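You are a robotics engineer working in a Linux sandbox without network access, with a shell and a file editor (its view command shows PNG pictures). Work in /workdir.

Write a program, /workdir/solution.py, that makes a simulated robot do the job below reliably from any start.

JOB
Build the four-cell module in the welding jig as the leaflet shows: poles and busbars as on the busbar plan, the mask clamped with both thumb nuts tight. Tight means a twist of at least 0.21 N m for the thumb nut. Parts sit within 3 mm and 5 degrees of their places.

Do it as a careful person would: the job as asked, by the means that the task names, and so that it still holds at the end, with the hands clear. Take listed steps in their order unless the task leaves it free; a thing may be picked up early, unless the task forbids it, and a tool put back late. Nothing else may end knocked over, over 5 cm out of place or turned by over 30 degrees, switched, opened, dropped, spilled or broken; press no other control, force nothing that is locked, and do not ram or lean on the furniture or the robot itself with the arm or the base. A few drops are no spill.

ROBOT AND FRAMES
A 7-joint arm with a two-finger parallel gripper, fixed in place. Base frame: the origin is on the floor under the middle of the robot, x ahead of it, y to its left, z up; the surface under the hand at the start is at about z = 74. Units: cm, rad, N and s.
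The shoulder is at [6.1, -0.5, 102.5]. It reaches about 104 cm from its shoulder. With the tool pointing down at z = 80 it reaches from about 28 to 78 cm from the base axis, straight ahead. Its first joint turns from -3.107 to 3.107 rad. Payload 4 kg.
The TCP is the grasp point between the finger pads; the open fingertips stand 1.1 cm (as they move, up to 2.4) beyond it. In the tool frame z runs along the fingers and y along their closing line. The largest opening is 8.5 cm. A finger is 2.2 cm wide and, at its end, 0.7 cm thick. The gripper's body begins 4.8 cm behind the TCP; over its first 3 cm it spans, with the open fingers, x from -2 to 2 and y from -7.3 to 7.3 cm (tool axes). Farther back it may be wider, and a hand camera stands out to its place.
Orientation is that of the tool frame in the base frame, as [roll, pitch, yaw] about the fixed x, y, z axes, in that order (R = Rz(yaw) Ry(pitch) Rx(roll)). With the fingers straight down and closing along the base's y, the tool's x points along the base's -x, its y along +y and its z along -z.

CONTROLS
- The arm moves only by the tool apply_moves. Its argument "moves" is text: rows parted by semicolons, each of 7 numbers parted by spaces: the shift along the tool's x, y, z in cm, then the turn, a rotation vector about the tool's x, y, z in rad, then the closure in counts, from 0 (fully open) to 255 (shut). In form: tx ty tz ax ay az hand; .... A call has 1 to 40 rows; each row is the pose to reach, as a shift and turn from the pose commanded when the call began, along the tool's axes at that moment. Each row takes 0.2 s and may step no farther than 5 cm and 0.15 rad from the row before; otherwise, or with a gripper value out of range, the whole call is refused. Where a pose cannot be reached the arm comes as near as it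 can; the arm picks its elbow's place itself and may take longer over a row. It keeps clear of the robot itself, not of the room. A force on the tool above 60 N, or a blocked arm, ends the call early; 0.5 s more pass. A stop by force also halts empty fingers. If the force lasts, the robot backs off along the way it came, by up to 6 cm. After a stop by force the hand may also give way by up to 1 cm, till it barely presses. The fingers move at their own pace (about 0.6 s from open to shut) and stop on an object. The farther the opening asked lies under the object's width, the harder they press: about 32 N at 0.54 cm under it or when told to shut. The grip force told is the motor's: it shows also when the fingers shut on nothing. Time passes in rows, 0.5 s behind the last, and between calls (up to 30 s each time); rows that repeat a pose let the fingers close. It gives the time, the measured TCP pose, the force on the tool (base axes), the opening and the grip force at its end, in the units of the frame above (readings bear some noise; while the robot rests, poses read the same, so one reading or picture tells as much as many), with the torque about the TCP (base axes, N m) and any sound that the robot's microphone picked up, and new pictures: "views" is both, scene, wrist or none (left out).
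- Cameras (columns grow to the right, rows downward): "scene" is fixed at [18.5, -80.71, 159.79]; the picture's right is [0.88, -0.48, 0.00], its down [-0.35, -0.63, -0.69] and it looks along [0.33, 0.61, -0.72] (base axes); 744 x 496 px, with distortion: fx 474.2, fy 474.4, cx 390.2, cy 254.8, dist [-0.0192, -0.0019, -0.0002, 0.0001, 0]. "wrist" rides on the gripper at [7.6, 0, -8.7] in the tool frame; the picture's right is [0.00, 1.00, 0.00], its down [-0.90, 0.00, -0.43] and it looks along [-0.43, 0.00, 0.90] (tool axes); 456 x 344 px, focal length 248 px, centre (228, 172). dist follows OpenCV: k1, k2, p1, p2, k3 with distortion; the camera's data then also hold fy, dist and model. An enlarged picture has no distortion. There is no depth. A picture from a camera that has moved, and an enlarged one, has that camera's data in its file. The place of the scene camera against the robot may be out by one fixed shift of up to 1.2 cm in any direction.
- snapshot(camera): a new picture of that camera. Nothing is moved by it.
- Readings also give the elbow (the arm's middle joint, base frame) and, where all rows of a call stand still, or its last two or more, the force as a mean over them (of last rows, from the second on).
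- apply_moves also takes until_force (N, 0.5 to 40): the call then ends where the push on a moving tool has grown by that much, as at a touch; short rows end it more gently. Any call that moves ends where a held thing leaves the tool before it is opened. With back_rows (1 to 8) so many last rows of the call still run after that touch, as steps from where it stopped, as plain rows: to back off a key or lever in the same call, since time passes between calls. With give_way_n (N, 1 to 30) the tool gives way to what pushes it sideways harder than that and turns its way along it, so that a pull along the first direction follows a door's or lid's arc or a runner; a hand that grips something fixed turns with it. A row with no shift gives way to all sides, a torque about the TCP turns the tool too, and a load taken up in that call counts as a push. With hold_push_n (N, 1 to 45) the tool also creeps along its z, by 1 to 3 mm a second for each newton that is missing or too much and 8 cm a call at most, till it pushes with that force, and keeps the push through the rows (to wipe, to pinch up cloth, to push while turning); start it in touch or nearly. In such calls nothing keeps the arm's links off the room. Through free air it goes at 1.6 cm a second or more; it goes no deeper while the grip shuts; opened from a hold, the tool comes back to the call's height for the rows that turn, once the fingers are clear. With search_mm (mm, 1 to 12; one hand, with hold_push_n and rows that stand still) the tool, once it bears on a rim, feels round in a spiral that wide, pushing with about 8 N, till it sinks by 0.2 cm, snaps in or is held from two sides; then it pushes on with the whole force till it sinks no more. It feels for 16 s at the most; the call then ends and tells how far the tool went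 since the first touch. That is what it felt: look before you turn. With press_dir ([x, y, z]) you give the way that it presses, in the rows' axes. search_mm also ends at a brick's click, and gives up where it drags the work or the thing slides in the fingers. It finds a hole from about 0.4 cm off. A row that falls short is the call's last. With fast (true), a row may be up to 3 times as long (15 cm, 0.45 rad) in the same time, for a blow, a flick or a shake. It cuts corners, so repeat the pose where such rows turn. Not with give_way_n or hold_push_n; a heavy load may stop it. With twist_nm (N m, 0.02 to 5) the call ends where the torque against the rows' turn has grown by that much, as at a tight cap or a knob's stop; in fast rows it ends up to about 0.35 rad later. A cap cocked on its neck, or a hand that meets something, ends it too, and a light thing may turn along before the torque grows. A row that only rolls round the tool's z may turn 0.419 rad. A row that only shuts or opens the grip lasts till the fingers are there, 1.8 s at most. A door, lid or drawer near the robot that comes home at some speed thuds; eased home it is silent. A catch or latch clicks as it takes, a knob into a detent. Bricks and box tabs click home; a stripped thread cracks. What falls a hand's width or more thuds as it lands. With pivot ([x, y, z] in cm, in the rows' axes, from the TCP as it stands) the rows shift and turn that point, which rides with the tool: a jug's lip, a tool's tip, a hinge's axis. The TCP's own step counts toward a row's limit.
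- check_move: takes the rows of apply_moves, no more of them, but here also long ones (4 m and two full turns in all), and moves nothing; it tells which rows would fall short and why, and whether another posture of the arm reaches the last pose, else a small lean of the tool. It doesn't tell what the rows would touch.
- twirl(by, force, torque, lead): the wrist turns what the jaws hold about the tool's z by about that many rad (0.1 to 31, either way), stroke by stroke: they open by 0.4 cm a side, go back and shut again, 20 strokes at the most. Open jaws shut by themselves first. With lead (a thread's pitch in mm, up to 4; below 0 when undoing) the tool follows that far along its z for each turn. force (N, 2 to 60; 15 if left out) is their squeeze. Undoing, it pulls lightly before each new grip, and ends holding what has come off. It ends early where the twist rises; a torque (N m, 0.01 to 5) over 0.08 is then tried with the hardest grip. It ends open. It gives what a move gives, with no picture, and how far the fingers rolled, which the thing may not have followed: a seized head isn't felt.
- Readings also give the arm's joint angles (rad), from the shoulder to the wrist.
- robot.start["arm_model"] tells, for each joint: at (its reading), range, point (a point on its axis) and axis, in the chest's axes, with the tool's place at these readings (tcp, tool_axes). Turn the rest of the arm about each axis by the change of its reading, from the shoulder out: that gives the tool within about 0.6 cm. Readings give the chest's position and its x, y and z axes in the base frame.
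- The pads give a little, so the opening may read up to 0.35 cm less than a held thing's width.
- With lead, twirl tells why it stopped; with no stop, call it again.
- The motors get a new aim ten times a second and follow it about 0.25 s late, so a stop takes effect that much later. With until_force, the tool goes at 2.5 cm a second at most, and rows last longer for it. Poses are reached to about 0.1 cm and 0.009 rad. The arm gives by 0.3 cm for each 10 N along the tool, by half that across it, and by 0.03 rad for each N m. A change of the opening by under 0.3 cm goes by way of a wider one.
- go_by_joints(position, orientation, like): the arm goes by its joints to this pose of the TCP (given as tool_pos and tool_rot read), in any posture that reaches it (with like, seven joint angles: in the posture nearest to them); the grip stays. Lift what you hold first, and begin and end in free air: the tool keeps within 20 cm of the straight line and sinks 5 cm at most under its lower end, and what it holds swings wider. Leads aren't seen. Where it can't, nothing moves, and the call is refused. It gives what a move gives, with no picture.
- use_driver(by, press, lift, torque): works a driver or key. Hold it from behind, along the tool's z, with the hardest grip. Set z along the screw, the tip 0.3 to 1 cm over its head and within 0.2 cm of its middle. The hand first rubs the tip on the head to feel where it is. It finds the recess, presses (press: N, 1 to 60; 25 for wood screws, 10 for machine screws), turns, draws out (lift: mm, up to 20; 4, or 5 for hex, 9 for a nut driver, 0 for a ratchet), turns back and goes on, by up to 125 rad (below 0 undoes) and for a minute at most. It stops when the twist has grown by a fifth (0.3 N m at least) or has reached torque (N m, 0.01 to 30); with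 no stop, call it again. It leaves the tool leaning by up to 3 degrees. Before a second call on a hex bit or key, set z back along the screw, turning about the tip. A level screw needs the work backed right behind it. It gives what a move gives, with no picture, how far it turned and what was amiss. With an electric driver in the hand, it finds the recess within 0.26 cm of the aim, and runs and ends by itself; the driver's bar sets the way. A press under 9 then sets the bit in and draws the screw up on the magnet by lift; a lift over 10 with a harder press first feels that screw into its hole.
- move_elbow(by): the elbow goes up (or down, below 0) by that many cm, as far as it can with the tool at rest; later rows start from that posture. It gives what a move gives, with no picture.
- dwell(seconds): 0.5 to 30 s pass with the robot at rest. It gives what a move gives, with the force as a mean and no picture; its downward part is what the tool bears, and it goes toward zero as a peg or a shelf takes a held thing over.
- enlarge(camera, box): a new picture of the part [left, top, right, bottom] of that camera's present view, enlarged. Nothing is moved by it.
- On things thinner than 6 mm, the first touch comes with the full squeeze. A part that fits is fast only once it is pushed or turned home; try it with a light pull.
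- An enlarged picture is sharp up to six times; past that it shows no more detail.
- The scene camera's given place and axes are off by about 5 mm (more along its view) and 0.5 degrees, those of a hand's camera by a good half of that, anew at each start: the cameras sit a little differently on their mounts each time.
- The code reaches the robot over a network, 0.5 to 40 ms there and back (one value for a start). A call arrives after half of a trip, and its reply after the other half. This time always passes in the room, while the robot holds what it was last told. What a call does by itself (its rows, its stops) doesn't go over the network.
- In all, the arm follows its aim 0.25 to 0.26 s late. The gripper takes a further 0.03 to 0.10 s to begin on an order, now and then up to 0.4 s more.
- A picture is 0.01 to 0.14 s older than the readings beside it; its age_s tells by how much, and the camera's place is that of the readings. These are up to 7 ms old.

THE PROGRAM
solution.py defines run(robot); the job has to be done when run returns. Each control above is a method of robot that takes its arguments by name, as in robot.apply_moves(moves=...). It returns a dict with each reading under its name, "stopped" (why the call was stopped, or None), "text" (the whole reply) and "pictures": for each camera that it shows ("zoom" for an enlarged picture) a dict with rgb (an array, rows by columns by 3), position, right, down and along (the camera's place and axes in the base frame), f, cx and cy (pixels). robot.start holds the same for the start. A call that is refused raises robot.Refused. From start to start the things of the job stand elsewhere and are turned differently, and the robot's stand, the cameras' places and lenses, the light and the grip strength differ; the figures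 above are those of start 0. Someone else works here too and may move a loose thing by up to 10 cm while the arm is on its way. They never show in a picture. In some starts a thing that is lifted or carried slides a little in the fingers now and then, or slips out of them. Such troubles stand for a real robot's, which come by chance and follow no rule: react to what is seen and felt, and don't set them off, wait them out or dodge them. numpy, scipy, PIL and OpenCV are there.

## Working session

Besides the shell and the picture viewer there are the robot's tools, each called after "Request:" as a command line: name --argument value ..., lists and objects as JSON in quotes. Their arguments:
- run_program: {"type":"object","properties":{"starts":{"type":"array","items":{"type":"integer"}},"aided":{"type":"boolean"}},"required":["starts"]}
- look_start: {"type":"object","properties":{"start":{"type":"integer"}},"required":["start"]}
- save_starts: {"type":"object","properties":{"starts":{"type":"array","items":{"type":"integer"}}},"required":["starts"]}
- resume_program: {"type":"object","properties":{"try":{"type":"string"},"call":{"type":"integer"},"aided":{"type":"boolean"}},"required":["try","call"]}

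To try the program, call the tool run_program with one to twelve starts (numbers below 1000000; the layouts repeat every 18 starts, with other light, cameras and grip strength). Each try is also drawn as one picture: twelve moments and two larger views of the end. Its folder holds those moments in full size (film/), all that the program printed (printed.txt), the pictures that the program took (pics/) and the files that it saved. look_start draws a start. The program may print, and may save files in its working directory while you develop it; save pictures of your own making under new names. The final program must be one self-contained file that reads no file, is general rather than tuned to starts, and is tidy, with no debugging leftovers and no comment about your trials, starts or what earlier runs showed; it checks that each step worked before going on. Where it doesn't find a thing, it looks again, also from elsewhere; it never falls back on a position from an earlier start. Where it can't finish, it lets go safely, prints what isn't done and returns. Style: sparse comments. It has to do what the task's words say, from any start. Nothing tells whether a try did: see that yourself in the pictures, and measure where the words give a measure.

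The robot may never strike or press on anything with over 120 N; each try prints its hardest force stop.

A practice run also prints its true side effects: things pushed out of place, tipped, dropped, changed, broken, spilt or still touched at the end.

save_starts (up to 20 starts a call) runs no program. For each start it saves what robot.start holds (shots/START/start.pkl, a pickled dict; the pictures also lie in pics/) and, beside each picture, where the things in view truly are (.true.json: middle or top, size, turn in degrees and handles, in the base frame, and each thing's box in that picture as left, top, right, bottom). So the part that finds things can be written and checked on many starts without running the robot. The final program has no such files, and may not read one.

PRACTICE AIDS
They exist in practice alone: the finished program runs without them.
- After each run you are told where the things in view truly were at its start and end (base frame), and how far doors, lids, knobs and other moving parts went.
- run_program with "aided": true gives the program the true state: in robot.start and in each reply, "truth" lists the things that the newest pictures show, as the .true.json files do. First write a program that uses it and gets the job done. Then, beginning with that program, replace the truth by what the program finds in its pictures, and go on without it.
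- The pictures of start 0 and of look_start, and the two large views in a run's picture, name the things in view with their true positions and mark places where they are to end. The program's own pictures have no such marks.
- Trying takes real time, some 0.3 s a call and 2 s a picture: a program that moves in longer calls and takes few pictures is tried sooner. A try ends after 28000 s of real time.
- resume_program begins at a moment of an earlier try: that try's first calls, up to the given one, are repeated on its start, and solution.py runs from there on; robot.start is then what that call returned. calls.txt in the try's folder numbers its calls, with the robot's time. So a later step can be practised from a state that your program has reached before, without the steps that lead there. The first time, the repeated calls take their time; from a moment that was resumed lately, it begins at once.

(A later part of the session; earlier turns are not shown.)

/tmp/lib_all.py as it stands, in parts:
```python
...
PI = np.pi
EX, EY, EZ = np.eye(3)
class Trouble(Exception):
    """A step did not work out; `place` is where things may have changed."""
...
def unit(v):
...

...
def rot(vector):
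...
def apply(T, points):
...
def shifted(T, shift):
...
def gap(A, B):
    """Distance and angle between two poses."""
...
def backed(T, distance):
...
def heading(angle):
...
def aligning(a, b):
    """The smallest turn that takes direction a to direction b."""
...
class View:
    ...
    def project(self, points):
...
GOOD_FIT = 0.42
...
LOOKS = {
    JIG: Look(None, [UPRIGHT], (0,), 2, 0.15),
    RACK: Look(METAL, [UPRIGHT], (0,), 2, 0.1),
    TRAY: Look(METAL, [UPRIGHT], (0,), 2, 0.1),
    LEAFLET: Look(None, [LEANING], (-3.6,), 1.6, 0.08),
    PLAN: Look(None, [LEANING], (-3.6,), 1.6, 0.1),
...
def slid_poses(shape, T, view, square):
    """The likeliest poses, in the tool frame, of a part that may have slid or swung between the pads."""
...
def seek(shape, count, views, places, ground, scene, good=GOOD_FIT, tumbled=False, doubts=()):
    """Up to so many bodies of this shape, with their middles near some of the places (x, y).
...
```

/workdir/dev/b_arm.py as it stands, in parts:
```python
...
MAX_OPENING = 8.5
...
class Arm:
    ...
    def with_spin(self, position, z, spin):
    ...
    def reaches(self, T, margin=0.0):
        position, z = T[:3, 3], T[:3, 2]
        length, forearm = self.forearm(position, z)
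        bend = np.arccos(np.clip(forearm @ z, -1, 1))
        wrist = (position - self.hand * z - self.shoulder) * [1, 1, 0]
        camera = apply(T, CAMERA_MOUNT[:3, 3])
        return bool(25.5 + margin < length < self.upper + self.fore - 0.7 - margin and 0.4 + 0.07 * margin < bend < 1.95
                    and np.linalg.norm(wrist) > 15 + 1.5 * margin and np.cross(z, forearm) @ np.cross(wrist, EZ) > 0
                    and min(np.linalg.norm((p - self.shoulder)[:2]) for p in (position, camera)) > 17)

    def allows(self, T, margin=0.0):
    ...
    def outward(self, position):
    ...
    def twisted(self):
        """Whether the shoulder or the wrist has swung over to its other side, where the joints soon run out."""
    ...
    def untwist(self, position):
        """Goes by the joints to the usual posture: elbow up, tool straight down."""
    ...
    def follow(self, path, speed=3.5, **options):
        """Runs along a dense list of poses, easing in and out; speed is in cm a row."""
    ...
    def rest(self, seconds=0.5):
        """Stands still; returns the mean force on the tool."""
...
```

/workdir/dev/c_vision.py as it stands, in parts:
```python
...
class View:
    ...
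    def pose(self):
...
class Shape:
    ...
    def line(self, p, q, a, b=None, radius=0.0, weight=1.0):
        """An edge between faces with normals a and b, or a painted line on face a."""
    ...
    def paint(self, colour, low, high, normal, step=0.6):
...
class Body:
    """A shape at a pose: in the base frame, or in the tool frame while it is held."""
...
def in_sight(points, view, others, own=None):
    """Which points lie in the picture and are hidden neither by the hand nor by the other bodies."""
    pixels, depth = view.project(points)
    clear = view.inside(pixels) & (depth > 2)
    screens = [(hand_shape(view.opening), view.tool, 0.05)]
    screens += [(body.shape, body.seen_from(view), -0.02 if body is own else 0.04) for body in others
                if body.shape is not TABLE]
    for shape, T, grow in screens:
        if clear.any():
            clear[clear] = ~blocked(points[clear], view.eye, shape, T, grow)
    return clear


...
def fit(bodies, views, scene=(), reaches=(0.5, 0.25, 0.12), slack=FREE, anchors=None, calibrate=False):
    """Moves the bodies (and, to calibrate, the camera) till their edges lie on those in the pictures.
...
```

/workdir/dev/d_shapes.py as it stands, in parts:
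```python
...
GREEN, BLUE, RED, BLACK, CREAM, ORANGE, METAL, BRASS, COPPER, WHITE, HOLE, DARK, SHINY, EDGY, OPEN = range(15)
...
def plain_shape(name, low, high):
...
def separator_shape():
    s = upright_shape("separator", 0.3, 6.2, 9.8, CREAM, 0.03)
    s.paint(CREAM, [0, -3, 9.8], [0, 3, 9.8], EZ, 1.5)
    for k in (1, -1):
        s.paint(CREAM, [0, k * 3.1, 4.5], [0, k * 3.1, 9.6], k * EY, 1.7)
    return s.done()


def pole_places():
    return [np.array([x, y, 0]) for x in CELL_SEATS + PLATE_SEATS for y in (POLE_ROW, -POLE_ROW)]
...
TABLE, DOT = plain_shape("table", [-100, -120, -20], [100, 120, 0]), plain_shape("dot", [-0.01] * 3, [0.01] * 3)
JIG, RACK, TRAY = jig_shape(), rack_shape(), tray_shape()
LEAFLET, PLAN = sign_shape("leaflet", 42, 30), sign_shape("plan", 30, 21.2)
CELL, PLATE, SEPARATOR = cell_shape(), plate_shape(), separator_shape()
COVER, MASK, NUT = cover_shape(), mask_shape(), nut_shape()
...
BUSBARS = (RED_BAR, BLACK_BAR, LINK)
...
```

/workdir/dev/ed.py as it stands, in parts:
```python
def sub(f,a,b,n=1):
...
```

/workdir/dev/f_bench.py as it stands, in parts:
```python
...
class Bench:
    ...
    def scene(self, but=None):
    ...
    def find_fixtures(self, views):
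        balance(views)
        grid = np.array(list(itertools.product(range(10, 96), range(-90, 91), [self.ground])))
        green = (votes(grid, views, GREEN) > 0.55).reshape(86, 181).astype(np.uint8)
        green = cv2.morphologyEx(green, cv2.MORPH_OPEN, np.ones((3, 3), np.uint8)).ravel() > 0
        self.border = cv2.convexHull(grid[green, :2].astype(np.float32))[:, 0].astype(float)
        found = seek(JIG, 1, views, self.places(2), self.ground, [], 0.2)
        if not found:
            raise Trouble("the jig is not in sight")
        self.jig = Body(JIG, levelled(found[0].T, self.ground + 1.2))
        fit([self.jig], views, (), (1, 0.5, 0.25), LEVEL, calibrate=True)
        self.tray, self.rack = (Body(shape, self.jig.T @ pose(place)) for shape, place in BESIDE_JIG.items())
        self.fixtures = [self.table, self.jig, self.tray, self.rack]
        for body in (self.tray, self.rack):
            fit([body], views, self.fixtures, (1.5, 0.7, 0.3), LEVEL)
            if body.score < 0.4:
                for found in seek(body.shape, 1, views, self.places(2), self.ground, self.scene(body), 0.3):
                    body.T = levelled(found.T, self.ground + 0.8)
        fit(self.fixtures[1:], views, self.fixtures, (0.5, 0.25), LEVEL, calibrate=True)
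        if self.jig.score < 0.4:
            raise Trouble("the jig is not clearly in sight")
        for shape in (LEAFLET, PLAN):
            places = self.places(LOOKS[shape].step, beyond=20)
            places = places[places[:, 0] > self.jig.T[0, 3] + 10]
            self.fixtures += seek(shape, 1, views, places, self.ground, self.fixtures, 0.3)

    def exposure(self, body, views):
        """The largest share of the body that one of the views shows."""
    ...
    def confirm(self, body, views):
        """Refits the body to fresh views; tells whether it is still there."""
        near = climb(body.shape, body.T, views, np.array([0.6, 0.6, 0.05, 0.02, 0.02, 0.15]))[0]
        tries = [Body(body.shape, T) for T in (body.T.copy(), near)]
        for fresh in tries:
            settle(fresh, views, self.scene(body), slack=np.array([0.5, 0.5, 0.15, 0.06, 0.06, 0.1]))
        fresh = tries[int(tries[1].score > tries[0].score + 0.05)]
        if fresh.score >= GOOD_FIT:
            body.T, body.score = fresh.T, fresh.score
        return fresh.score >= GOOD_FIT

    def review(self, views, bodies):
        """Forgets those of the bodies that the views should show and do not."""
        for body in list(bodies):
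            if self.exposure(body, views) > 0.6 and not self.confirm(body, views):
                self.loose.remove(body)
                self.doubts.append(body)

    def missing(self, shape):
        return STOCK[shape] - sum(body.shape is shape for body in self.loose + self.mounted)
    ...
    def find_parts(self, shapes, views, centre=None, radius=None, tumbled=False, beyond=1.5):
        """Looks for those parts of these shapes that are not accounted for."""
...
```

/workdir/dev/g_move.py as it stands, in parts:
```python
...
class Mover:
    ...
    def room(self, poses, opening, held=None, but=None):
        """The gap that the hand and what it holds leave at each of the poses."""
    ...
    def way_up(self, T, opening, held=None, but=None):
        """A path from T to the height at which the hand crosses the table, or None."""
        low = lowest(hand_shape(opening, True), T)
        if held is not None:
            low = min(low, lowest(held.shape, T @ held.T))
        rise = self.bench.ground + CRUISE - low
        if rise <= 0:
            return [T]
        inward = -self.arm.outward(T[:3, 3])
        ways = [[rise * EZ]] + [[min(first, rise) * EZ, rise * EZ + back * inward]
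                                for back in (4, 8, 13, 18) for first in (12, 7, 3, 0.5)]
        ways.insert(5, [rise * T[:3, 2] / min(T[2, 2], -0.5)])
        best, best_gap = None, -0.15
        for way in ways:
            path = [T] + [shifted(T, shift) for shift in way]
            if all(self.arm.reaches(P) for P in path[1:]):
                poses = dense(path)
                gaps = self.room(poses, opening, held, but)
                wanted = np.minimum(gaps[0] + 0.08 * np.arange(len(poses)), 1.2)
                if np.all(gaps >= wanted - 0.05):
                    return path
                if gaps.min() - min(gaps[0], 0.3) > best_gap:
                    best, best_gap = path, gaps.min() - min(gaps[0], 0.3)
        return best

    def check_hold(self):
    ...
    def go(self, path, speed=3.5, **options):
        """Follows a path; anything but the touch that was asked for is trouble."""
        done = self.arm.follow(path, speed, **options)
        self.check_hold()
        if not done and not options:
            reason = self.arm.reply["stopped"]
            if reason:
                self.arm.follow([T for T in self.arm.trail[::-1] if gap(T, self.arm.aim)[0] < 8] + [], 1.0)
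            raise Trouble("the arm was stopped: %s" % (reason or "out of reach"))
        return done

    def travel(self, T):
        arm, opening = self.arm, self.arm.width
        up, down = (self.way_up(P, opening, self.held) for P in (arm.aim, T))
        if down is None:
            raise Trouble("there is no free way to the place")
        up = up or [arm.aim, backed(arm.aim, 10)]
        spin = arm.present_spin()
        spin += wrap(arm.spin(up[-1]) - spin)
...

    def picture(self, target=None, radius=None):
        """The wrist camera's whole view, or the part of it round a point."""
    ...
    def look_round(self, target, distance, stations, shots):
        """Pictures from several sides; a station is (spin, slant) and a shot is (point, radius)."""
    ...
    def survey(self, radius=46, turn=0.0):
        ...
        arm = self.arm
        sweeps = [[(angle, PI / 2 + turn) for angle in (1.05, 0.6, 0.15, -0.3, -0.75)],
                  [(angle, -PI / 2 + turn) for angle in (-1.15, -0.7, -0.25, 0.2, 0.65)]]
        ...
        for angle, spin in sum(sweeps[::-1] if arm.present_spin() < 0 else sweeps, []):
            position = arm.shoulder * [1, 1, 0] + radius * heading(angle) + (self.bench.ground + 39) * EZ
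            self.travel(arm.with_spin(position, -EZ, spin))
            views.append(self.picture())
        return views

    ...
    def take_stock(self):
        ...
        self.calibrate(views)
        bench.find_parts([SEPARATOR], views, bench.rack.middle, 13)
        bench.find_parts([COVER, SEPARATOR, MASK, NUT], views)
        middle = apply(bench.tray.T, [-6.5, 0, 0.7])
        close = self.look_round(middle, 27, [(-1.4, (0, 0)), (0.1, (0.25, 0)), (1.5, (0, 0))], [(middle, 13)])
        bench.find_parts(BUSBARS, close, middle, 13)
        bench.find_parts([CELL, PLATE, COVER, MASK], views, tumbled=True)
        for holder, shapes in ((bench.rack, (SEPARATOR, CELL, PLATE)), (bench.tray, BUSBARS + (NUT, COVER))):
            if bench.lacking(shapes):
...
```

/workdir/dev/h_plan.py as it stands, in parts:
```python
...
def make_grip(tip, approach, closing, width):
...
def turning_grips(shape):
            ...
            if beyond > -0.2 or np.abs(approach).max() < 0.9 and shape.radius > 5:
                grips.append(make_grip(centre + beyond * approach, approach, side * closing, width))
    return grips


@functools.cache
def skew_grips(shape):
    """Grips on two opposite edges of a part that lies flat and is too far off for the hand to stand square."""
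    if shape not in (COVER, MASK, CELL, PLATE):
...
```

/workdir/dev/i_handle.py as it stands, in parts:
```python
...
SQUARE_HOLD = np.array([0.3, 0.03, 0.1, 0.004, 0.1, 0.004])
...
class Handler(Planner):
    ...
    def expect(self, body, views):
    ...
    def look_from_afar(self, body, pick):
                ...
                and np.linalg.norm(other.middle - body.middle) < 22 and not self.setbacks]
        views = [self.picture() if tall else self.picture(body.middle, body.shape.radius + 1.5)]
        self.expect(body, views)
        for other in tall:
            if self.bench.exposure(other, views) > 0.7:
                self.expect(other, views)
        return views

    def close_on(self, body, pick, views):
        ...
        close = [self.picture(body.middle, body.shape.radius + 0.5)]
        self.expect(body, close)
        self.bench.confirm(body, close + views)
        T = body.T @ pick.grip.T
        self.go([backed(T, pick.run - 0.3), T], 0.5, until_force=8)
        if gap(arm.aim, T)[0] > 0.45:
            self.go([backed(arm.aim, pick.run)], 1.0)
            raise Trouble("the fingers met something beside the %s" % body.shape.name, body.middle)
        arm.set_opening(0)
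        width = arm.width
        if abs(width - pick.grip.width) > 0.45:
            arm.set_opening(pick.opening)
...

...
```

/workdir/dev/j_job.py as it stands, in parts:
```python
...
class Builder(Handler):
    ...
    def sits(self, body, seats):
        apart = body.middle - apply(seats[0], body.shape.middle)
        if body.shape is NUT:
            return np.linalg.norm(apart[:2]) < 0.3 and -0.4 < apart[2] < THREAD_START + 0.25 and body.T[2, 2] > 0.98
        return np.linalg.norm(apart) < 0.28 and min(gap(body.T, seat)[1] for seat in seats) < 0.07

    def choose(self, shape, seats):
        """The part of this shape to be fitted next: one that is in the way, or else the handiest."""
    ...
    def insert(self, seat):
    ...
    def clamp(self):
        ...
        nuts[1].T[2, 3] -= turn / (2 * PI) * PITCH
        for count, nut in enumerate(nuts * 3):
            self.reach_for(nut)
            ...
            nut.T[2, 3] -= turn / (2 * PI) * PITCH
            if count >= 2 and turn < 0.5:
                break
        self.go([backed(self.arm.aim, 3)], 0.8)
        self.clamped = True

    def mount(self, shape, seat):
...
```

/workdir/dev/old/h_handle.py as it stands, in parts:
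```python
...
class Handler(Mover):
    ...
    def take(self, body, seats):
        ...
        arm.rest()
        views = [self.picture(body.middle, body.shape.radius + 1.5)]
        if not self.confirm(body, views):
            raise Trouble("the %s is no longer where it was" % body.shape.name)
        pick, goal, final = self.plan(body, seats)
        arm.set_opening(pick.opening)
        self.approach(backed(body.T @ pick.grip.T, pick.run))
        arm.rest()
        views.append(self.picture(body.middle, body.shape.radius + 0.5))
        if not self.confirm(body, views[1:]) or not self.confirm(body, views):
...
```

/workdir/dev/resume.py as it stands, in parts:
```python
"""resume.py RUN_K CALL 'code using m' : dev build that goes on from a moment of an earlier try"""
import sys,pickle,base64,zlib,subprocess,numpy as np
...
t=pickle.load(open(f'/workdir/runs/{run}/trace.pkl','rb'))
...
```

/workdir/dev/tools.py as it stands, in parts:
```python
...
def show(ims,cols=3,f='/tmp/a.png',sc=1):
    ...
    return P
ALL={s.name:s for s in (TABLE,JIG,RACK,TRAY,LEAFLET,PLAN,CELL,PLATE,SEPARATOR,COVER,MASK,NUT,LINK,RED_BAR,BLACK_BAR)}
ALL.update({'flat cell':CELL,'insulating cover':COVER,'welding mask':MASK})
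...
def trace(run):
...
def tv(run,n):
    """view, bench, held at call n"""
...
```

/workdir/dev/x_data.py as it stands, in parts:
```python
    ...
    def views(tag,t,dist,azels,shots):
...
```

```bash
cd /workdir/dev; python - <<'E'
from ed import sub
sub('b_arm.py','''                    and np.linalg.norm(wrist) > 15 + 1.5 * margin and np.cross(z, forearm) @ np.cross(wrist, EZ) > 0
''','''                    and np.linalg.norm(wrist) > 15 + 1.5 * margin
                    and unit(np.cross(z, forearm)) @ unit(np.cross(wrist, EZ)) > 0.12 * margin
''')
sub('g_move.py',"< 8] + [], 1.0)","< 8], 1.0)")
# --- wall and signs
sub('d_shapes.py','''JIG, RACK, TRAY =''','''WALL = plain_shape("wall", [-150, 0, -80], [150, 20, 150])
JIG, RACK, TRAY =''')
sub('f_bench.py','''        for shape in (LEAFLET, PLAN):
            places = self.places(LOOKS[shape].step, beyond=20)
            places = places[places[:, 0] > self.jig.T[0, 3] + 10]
            self.fixtures += seek(shape, 1, views, places, self.ground, self.fixtures, 0.3)
''','''        for shape, side in ((LEAFLET, 1), (PLAN, -1)):
            places = self.places(LOOKS[shape].step, beyond=20)
            behind, left = (places - self.jig.T[:2, 3] - [10, -10]).T
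            self.fixtures += seek(shape, 1, views, places[(behind > 0) & (side * left > 0)], self.ground, self.fixtures, 0.3)
        # The table stands with its left end to a wall.
        self.fixtures.append(Body(WALL, pose([0, self.border[:, 1].max() + 2.5, self.ground])))
''')
sub('f_bench.py','''        if fresh.score >= GOOD_FIT:
            body.T, body.score = fresh.T, fresh.score
''','''        if body.shape is NUT:
            fresh.T[:3, :3] = rot(aligning(body.T[:3, 2], fresh.T[:3, 2])) @ body.T[:3, :3]
        if fresh.score >= GOOD_FIT:
            body.T, body.score = fresh.T, fresh.score
''')
sub('f_bench.py','''                self.loose.remove(body)
                self.doubts.append(body)

''','''                self.forget(body)

    def forget(self, body):
        self.loose.remove(body)
        self.doubts.append(body)

''')
sub('c_vision.py','''                if body.shape is not TABLE]
    for shape''','''                if body.shape not in (TABLE, WALL)]
    for shape''')
sub('g_move.py','''        ways.insert(5, [rise * T[:3, 2] / min(T[2, 2], -0.5)])
''','''        ways.insert(5, [rise * T[:3, 2] / min(T[2, 2], -0.5)])
        ways += [[rise * EZ + back * inward] for back in (6, 12, -6)]
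''')
sub('g_move.py','''    def travel(self, T):
        arm, opening = self.arm, self.arm.width
        up, down''','''    def untwist(self):
        """Lifts the hand well clear, as far as the joints allow, and restores the arm's usual posture."""
        arm, ground = self.arm, self.bench.ground
        up = self.way_up(arm.aim, arm.width, self.held) or [arm.aim]
        self.go(up + [shifted(up[-1], 6 * EZ)] * arm.reaches(shifted(up[-1], 6 * EZ)), until=None)
        out = unit(arm.outward(arm.aim[:3, 3]) * [1, 0.5, 0] + 0.5 * EX)
        arm.untwist(arm.shoulder * [1, 1, 0] + 42 * out + (ground + 42) * EZ)
        self.check_hold()

    def travel(self, T):
        arm, opening = self.arm, self.arm.width
        if arm.twisted():
            self.untwist()
        up, down''')
sub('g_move.py','''        self.go(up + [shifted(up[-1], 6 * EZ)] * arm.reaches(shifted(up[-1], 6 * EZ)), until=None)
''','''        arm.follow(up + [shifted(up[-1], 6 * EZ)] * arm.reaches(shifted(up[-1], 6 * EZ)))
''')
sub('g_move.py','''for angle in (1.05, 0.6, 0.15, -0.3, -0.75)]''','''for angle in (1.0, 0.6, 0.15, -0.3, -0.75)]''')
sub('g_move.py','''            position = arm.shoulder * [1, 1, 0] + radius * heading(angle) + (self.bench.ground + 39) * EZ
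            self.travel(arm.with_spin(position, -EZ, spin))
            views.append(self.picture())
''','''            centre = np.r_[arm.shoulder[:2], self.bench.ground + 39]
            poses = np.array([arm.with_spin(centre + radius * heading(share * angle), -EZ, spin) for share in (1, 0.85, 0.7)])
            self.travel(poses[np.argmax(np.minimum(self.room(poses, MAX_OPENING), 1))])
            views.append(self.picture())
''')
sub('g_move.py','''        bench.find_parts([SEPARATOR], views, bench.rack.middle, 13)
        bench.find_parts([COVER, SEPARATOR, MASK, NUT], views)
        middle = apply(bench.tray.T, [-6.5, 0, 0.7])
        close = self.look_round(middle, 27, [(-1.4, (0, 0)), (0.1, (0.25, 0)), (1.5, (0, 0))], [(middle, 13)])
        bench.find_parts(BUSBARS, close, middle, 13)
        bench.find_parts([CELL, PLATE, COVER, MASK], views, tumbled=True)
''','''        bench.find_parts([COVER, MASK, NUT], views)
        for holder, place, shapes in ((bench.rack, [6, -5, 5], [SEPARATOR]), (bench.tray, [-6.5, 0, 0.7], BUSBARS)):
            middle = apply(holder.T, place)
            close = self.look_round(middle, 27, [(-1.4, (0, 0)), (0.1, (0.25, 0)), (1.5, (0, 0))], [(middle, 13)])
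            bench.find_parts(shapes, close, middle, 13)
        bench.find_parts([CELL, PLATE, COVER, MASK], views, tumbled=True)
''')
# --- separator: its short edges tell how far it has slid
sub('d_shapes.py','''        s.paint(CREAM, [0, k * 3.1, 4.5], [0, k * 3.1, 9.6], k * EY, 1.7)
''','''        s.paint(CREAM, [0, k * 3.1, 4.5], [0, k * 3.1, 9.6], k * EY, 1.7)
        # Seen edge-on between the fingers, only the short edges tell how far it has slid.
        for x, (z, normal) in itertools.product((-0.02, -0.01, 0, 0.01, 0.02), ((0, -EZ), (9.8, EZ))):
            s.line([x - 0.01, k * 3.1, z], [x + 0.01, k * 3.1, z], k * EY, normal)
''')
# --- grips on the arch of a busbar
sub('h_plan.py','''                grips.append(make_grip(centre + beyond * approach, approach, side * closing, width))
    return grips
''','''                grips.append(make_grip(centre + beyond * approach, approach, side * closing, width))
    if shape in BUSBARS:
        for y, slant, side in itertools.product((0, 0.5, -0.5, 0.9, -0.9), np.arange(-5, 6) * PI / 16, (1, -1)):
            tip = np.array([0, y, 0.27 + 1.1 * abs(np.sin(slant))])
            grips.append(make_grip(tip, np.sin(slant) * EY - np.cos(slant) * EZ, side * EX, 0.89))
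    return grips
''')
sub('i_handle.py','''        views = [self.picture() if tall else self.picture(body.middle, body.shape.radius + 1.5)]
        self.expect(body, views)
        for other in tall:
            if self.bench.exposure(other, views) > 0.7:
                self.expect(other, views)
        return views
''','''        views = [self.picture(body.middle, body.shape.radius + 1.5)]
        self.expect(body, views)
        whole = [self.picture()] if tall else []
        for other in tall:
            if self.bench.exposure(other, whole) > 0.7:
                self.expect(other, whole)
        return views
''')
sub('i_handle.py','''        self.expect(body, close)
        self.bench.confirm(body, close + views)
        T = body.T @ pick.grip.T
''','''        self.expect(body, close)
        self.bench.confirm(body, close + views)
        T = body.T @ pick.grip.T
        if gap(arm.aim, T)[1] > 0.2:
            raise Trouble("the %s lies otherwise than it seemed" % body.shape.name)
''')
sub('i_handle.py','''        width = arm.width
        if abs''','''        if arm.width > pick.grip.width + 0.3:
            arm.rest(1.0)
        width = arm.width
        if abs''')
sub('j_job.py','''            if count >= 2 and turn < 0.5:
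                break
        self.go([backed(self.arm.aim, 3)], 0.8)
        self.clamped = True
''','''            self.clamped = count >= 2 and turn < 0.25
            if self.clamped:
                break
        self.go([backed(self.arm.aim, 3)], 0.8)
        if not self.clamped:
            raise Trouble("the thumb nuts keep giving")
''')
sub('j_job.py','enumerate(nuts * 3)','enumerate(nuts * 4)')
sub('tools.py','(TABLE,JIG,','(TABLE,WALL,JIG,')
sub('resume.py','(TABLE,JIG,','(TABLE,WALL,JIG,')
E
grep -n "TABLE\b" [a-w]_*.py | grep -v TABLE_; cat > /tmp/t1.py <<'E'
import sys; sys.path.insert(0,'/workdir/dev')
from tools import *
import re
class A: pass
for k in (40,36,37,38,41,44,45,51):
    run='018_start%d'%k; t=trace(run)
    ns=[v['n'] for v in t['views'] if v['state']['held'] and v['state']['held'][0]=='separator']
    firsts=[n for i,n in enumerate(ns) if i==0 or n-ns[i-1]>12]
    for n in firsts[:3]:
        v,B,h=tv(run,n); before=h.T.copy(); slack=SQUARE_HOLD
        fit([h],[v],B.scene(),(0.5,.25,.1),slack)
        out='%d %d base %s %.2f |'%(k,n,h.T[:3,3].round(2),h.score)
        for T in slid_poses(h.shape,before,v,True)+[shifted(before,d*EZ) for d in (0.5,1,1.5,2)]:
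            o=Body(h.shape,T,True); fit([o],[v],B.scene(),(0.4,.2,.1),slack*[1,1,3,1,1,1]); out+=' (%.2f %.2f) %.2f'%(o.T[0,3],o.T[2,3],o.score)
        print(out)
E
OMP_NUM_THREADS=1 python /tmp/t1.py
```

```text
c_vision.py:218:                if body.shape not in (TABLE, WALL)]
d_shapes.py:224:TABLE, DOT = plain_shape("table", [-100, -120, -20], [100, 120, 0]), plain_shape("dot", [-0.01] * 3, [0.01] * 3)
e_find.py:225:        tops = [other.T[2, 3] + rise for other in scene if other.shape in (TABLE, JIG, RACK, TRAY)
e_find.py:319:    obstacles = [body for body in scene if body.shape is not TABLE]
40 110 base [ 0.04 -0.01 10.04] 0.92 | (-0.37 11.91) 0.78 (0.05 10.91) 0.77 (-0.36 11.83) 0.77 (0.00 10.59) 0.84 (0.03 10.06) 0.91 (-0.16 10.95) 0.82 (-0.09 11.77) 0.72 (0.09 12.07) 0.75
40 133 base [-0.   -0.01  9.99] 0.90 | (0.01 10.73) 0.81 (-0.39 11.77) 0.84 (-0.21 10.77) 0.84 (-1.02 13.28) 0.47 (-0.11 10.48) 0.84 (-0.29 11.07) 0.87 (-0.12 11.76) 0.73 (0.40 12.04) 0.74
40 156 base [ 0.06 -0.01 10.08] 0.84 | (-0.76 13.48) 0.83 (-0.27 11.71) 0.86 (-0.21 11.21) 0.88 (-0.50 12.75) 0.76 (-0.15 10.81) 0.83 (-0.20 11.09) 0.86 (-0.22 11.26) 0.88 (0.39 12.01) 0.74
36 107 base [-0.04  0.02 10.09] 0.89 | (-0.63 12.85) 0.75 (-1.10 13.39) 0.48 (-0.66 13.07) 0.74 (-1.12 13.33) 0.57 (-0.07 10.34) 0.93 (-0.19 10.92) 0.80 (-0.12 11.76) 0.66 (0.40 12.15) 0.69
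36 135 base [-0.09  0.01 10.06] 0.85 | (-0.90 13.46) 0.79 (-0.11 10.79) 0.77 (-1.27 13.49) 0.67 (-0.82 12.93) 0.84 (-0.12 10.21) 0.87 (-0.35 11.02) 0.77 (-0.12 11.62) 0.65 (0.14 12.25) 0.63
36 161 base [ 0.09  0.01 10.09] 0.85 | (0.41 12.95) 0.74 (1.90 12.20) 0.64 (1.30 12.67) 0.67 (-0.40 12.47) 0.75 (0.06 10.30) 0.91 (-0.08 10.94) 0.79 (-0.28 11.59) 0.82 (-0.05 12.24) 0.70
37 126 base [-0.14  0.01 10.12] 0.88 | (-0.19 10.70) 0.83 (-0.17 10.82) 0.77 (-0.17 10.97) 0.78 (-0.86 13.10) 0.78 (-0.16 10.19) 0.89 (-0.43 11.15) 0.79 (0.29 11.63) 0.68 (0.17 12.14) 0.68
37 165 base [-0.04  0.01 10.12] 0.85 | (1.87 12.87) 0.48 (-0.34 11.49) 0.76 (3.02 12.46) 0.42 (-1.14 13.28) 0.32 (-0.07 10.24) 0.88 (-0.22 10.97) 0.79 (-0.43 11.62) 0.81 (0.38 12.21) 0.73
37 204 base [-0.13  0.01 10.12] 0.88 | (-1.37 13.35) 0.45 (-0.51 11.80) 0.76 (-1.03 12.45) 0.67 (0.37 11.64) 0.69 (-0.15 10.19) 0.88 (-0.45 11.20) 0.79 (0.39 11.44) 0.67 (0.18 12.15) 0.68
38 143 base [-0.11 -0.01 10.05] 0.88 | (-0.61 12.43) 0.80 (-0.54 11.86) 0.84 (-0.85 13.16) 0.82 (-1.42 12.44) 0.61 (-0.21 10.47) 0.84 (-0.12 11.29) 0.70 (-0.15 11.56) 0.65 (0.33 12.22) 0.71
38 166 base [-0.17 -0.01 10.08] 0.85 | (-0.53 11.57) 0.78 (-0.21 10.57) 0.85 (-1.00 13.25) 0.66 (-1.50 12.54) 0.63 (-0.30 10.53) 0.77 (0.19 11.10) 0.66 (0.05 11.68) 0.72 (-0.06 12.18) 0.76
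38 189 base [-0.14 -0.01 10.06] 0.87 | (-0.81 10.88) 0.75 (-0.91 13.50) 0.82 (-0.76 13.00) 0.79 (-0.70 12.56) 0.84 (-0.24 10.49) 0.81 (-0.37 11.02) 0.77 (-0.26 11.69) 0.72 (0.29 12.26) 0.71
41 113 base [ 0.13  0.   10.02] 0.90 | (-0.57 13.29) 0.74 (0.14 9.86) 0.93 (-0.56 13.28) 0.74 (0.18 9.61) 0.90 (0.02 10.48) 0.84 (-0.18 11.11) 0.86 (-0.31 11.63) 0.85 (-0.36 11.91) 0.88
41 140 base [ 0.06  0.   10.  ] 0.89 | (0.43 9.07) 0.80 (0.07 10.27) 0.88 (-0.48 9.17) 0.78 (0.09 9.87) 0.93 (-0.12 10.64) 0.86 (-0.24 11.11) 0.89 (-0.15 11.75) 0.79 (0.34 11.99) 0.83
41 166 base [-0.02  0.   10.09] 0.91 | (-0.34 12.06) 0.71 (-1.24 12.64) 0.66 (-0.99 12.88) 0.72 (-0.36 12.13) 0.71 (-0.04 10.23) 0.93 (-0.33 11.25) 0.85 (-0.38 11.52) 0.88 (0.19 12.20) 0.79
44 107 base [-0.21 -0.   10.07] 0.89 | (-1.21 12.28) 0.66 (-0.88 13.03) 0.65 (1.09 12.49) 0.71 (-1.32 13.23) 0.72 (-0.25 10.28) 0.92 (0.03 11.25) 0.62 (0.40 11.46) 0.73 (0.20 12.22) 0.76
44 130 base [-0.31 -0.   10.06] 0.89 | (-1.20 12.27) 0.64 (-0.67 13.34) 0.53 (1.26 12.78) 0.64 (1.32 12.25) 0.68 (0.03 10.45) 0.71 (0.34 11.31) 0.63 (0.22 11.81) 0.65 (0.39 12.19) 0.69
44 153 base [-0.07  0.   10.08] 0.88 | (-0.72 13.12) 0.74 (-0.83 11.35) 0.62 (-0.69 12.88) 0.75 (-0.11 11.04) 0.76 (-0.10 10.28) 0.93 (-0.29 10.99) 0.77 (0.17 11.75) 0.75 (0.06 12.25) 0.76
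45 113 base [-0.19 -0.02 10.08] 0.90 | (-0.27 10.88) 0.86 (-0.61 11.77) 0.86 (-0.75 12.67) 0.79 (-0.23 11.15) 0.78 (-0.23 10.37) 0.95 (-0.34 10.87) 0.86 (0.22 11.66) 0.75 (0.06 12.27) 0.74
45 138 base [-0.34 -0.02 10.06] 0.91 | (-0.79 11.83) 0.85 (-0.39 10.75) 0.85 (-1.01 11.31) 0.73 (-0.78 11.79) 0.85 (0.41 10.54) 0.70 (0.23 11.20) 0.68 (0.14 11.62) 0.71 (-0.02 12.21) 0.69
45 165 base [-0.16 -0.02 10.09] 0.90 | (-1.01 11.73) 0.72 (-0.89 9.73) 0.62 (-1.58 12.40) 0.60 (-0.54 11.81) 0.82 (-0.19 10.25) 0.94 (-0.44 11.09) 0.86 (0.16 11.54) 0.77 (0.29 12.18) 0.75
51 113 base [ 0.16  0.01 10.05] 0.89 | (-0.47 12.99) 0.77 (-0.71 11.05) 0.65 (-0.67 13.03) 0.56 (1.06 13.21) 0.65 (0.15 10.09) 0.89 (-0.04 10.97) 0.77 (-0.30 11.78) 0.81 (-0.35 12.04) 0.85
51 136 base [-0.13  0.02 10.08] 0.84 | (0.34 9.04) 0.73 (-1.13 11.32) 0.68 (-0.65 9.42) 0.66 (-1.18 12.99) 0.61 (-0.17 10.44) 0.89 (-0.36 11.02) 0.76 (-0.17 11.60) 0.63 (0.33 12.30) 0.70
```

```bash
cd /workdir/dev; cat > /tmp/t2.py <<'E'
import sys; sys.path.insert(0,'/workdir/dev')
from tools import *
ims=[]
for k,n in ((40,110),(40,133),(40,156),(41,113),(41,140),(36,161),(45,113),(51,136),(44,130),(38,166)):
    v,B,h=tv('018_start%d'%k,n)
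    T=h.anchor if hasattr(h,'anchor') else h.T
    im=cv2.resize(v.rgb[40:,208:248],None,fx=3,fy=3,interpolation=cv2.INTER_CUBIC)
    for p in ([0,3.1,0],[0,-3.1,0],[0,3.1,9.8],[0,-3.1,9.8]):
        u=v.project(apply(v.tool@h.T,p))[0]; y=int((u[1]-40+.5)*3); cv2.line(im,(0,y),(25,y),(255,0,0),1)
    cv2.putText(im,'%d/%d'%(k,n),(3,15),0,.5,(255,255,0),1); ims.append(im)
show(ims,10)
E
python /tmp/t2.py
```

```text
(no output)
```

View /tmp/a.png

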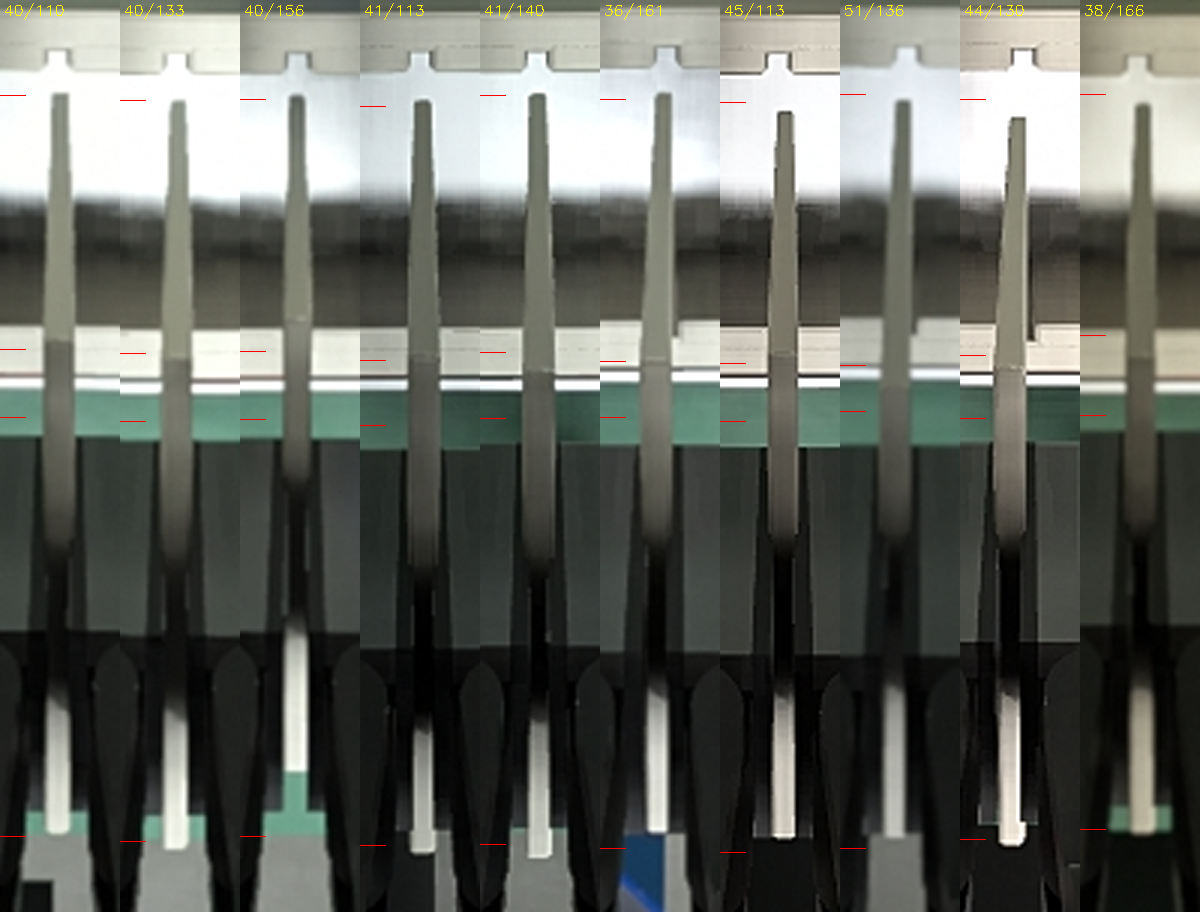

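```bash
cd /workdir/dev; ls -la; wc -l *.py; ls ../runs | tail -30
```

```text
total 56612
drwxr-xr-x 3 agent agent     4096 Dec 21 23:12 .
drwxr-xr-x 8 agent agent     4096 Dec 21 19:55 ..
-rw-r--r-- 1 agent agent     2626 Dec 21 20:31 a_base.py
-rw-r--r-- 1 agent agent     8021 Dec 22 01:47 b_arm.py
-rw-r--r-- 1 agent agent    16700 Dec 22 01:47 c_vision.py
-rw-r--r-- 1 agent agent    10334 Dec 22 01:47 d_shapes.py
-rw-r--r-- 1 agent agent 41931388 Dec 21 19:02 data0.pkl
-rw-r--r-- 1 agent agent 15702737 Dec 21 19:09 data1.pkl
-rw-r--r-- 1 agent agent    18784 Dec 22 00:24 e_find.py
-rw-r--r-- 1 agent agent      148 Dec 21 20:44 ed.py
-rw-r--r-- 1 agent agent     1886 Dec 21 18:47 explib.py
-rw-r--r-- 1 agent agent     5447 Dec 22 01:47 f_bench.py
-rw-r--r-- 1 agent agent     1536 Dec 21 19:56 find_all.py
-rw-r--r-- 1 agent agent      278 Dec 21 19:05 fix0.pkl
-rw-r--r-- 1 agent agent    10517 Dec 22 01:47 g_move.py
-rw-r--r-- 1 agent agent    11875 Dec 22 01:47 h_plan.py
-rw-r--r-- 1 agent agent     7360 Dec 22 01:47 i_handle.py
-rw-r--r-- 1 agent agent    13332 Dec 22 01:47 j_job.py
-rwxr-xr-x 1 agent agent      123 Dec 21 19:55 make.sh
-rw-r--r-- 1 agent agent      537 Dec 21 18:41 mont.py
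drwxr-xr-x 4 agent agent     4096 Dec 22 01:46 old
-rw-r--r-- 1 agent agent     1075 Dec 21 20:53 plan_all.py
-rw-r--r-- 1 agent agent     1719 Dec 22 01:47 resume.py
-rwxr-xr-x 1 agent agent      311 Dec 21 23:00 t.sh
-rw-r--r-- 1 agent agent     7291 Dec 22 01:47 tools.py
-rw-r--r-- 1 agent agent    40928 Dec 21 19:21 truth.pkl
-rw-r--r-- 1 agent agent      960 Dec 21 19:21 truth.py
-rw-r--r-- 1 agent agent      375 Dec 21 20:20 v.py
-rw-r--r-- 1 agent agent     4056 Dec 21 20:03 world0.pkl
-rw-r--r-- 1 agent agent     4072 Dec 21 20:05 world1.pkl
-rw-r--r-- 1 agent agent     4024 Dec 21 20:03 world10.pkl
-rw-r--r-- 1 agent agent     4088 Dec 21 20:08 world11.pkl
-rw-r--r-- 1 agent agent     4040 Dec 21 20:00 world12.pkl
-rw-r--r-- 1 agent agent     4056 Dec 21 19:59 world13.pkl
-rw-r--r-- 1 agent agent     4056 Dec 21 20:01 world14.pkl
-rw-r--r-- 1 agent agent     4104 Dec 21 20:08 world15.pkl
-rw-r--r-- 1 agent agent     4088 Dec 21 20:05 world16.pkl
-rw-r--r-- 1 agent agent     4088 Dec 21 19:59 world17.pkl
-rw-r--r-- 1 agent agent     4088 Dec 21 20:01 world2.pkl
-rw-r--r-- 1 agent agent     4072 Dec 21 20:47 world3.pkl
-rw-r--r-- 1 agent agent     4104 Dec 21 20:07 world4.pkl
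-rw-r--r-- 1 agent agent     4040 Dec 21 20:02 world5.pkl
-rw-r--r-- 1 agent agent     4088 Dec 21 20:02 world6.pkl
-rw-r--r-- 1 agent agent     4040 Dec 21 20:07 world7.pkl
-rw-r--r-- 1 agent agent     4056 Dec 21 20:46 world8.pkl
-rw-r--r-- 1 agent agent     4056 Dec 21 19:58 world9.pkl
-rw-r--r-- 1 agent agent     2918 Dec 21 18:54 x_data.py
-rw-r--r-- 1 agent agent     1497 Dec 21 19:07 x_data2.py
-rw-r--r-- 1 agent agent      800 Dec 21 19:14 x_data3.py
-rw-r--r-- 1 agent agent     6563 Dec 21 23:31 x_dev.py
   110 a_base.py
   166 b_arm.py
   342 c_vision.py
   234 d_shapes.py
   343 e_find.py
     2 ed.py
    38 explib.py
   106 f_bench.py
    22 find_all.py
   199 g_move.py
   212 h_plan.py
   151 i_handle.py
   295 j_job.py
    12 mont.py
    18 plan_all.py
    26 resume.py
   122 tools.py
    16 truth.py
    10 v.py
    47 x_data.py
    21 x_data2.py
    12 x_data3.py
   116 x_dev.py
  2620 total
012_start4
012_start5
012_start7
012_start8
012_start9
013_start15
013_start17
014_start13
014_start2
014_start7
015_start0
015_start13
015_start15
015_start2
015_start3
015_start7
016_start7
017_start15
018_start36
018_start37
018_start38
018_start40
018_start41
018_start42
018_start43
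018_start44
018_start45
018_start47
018_start48
018_start51
```

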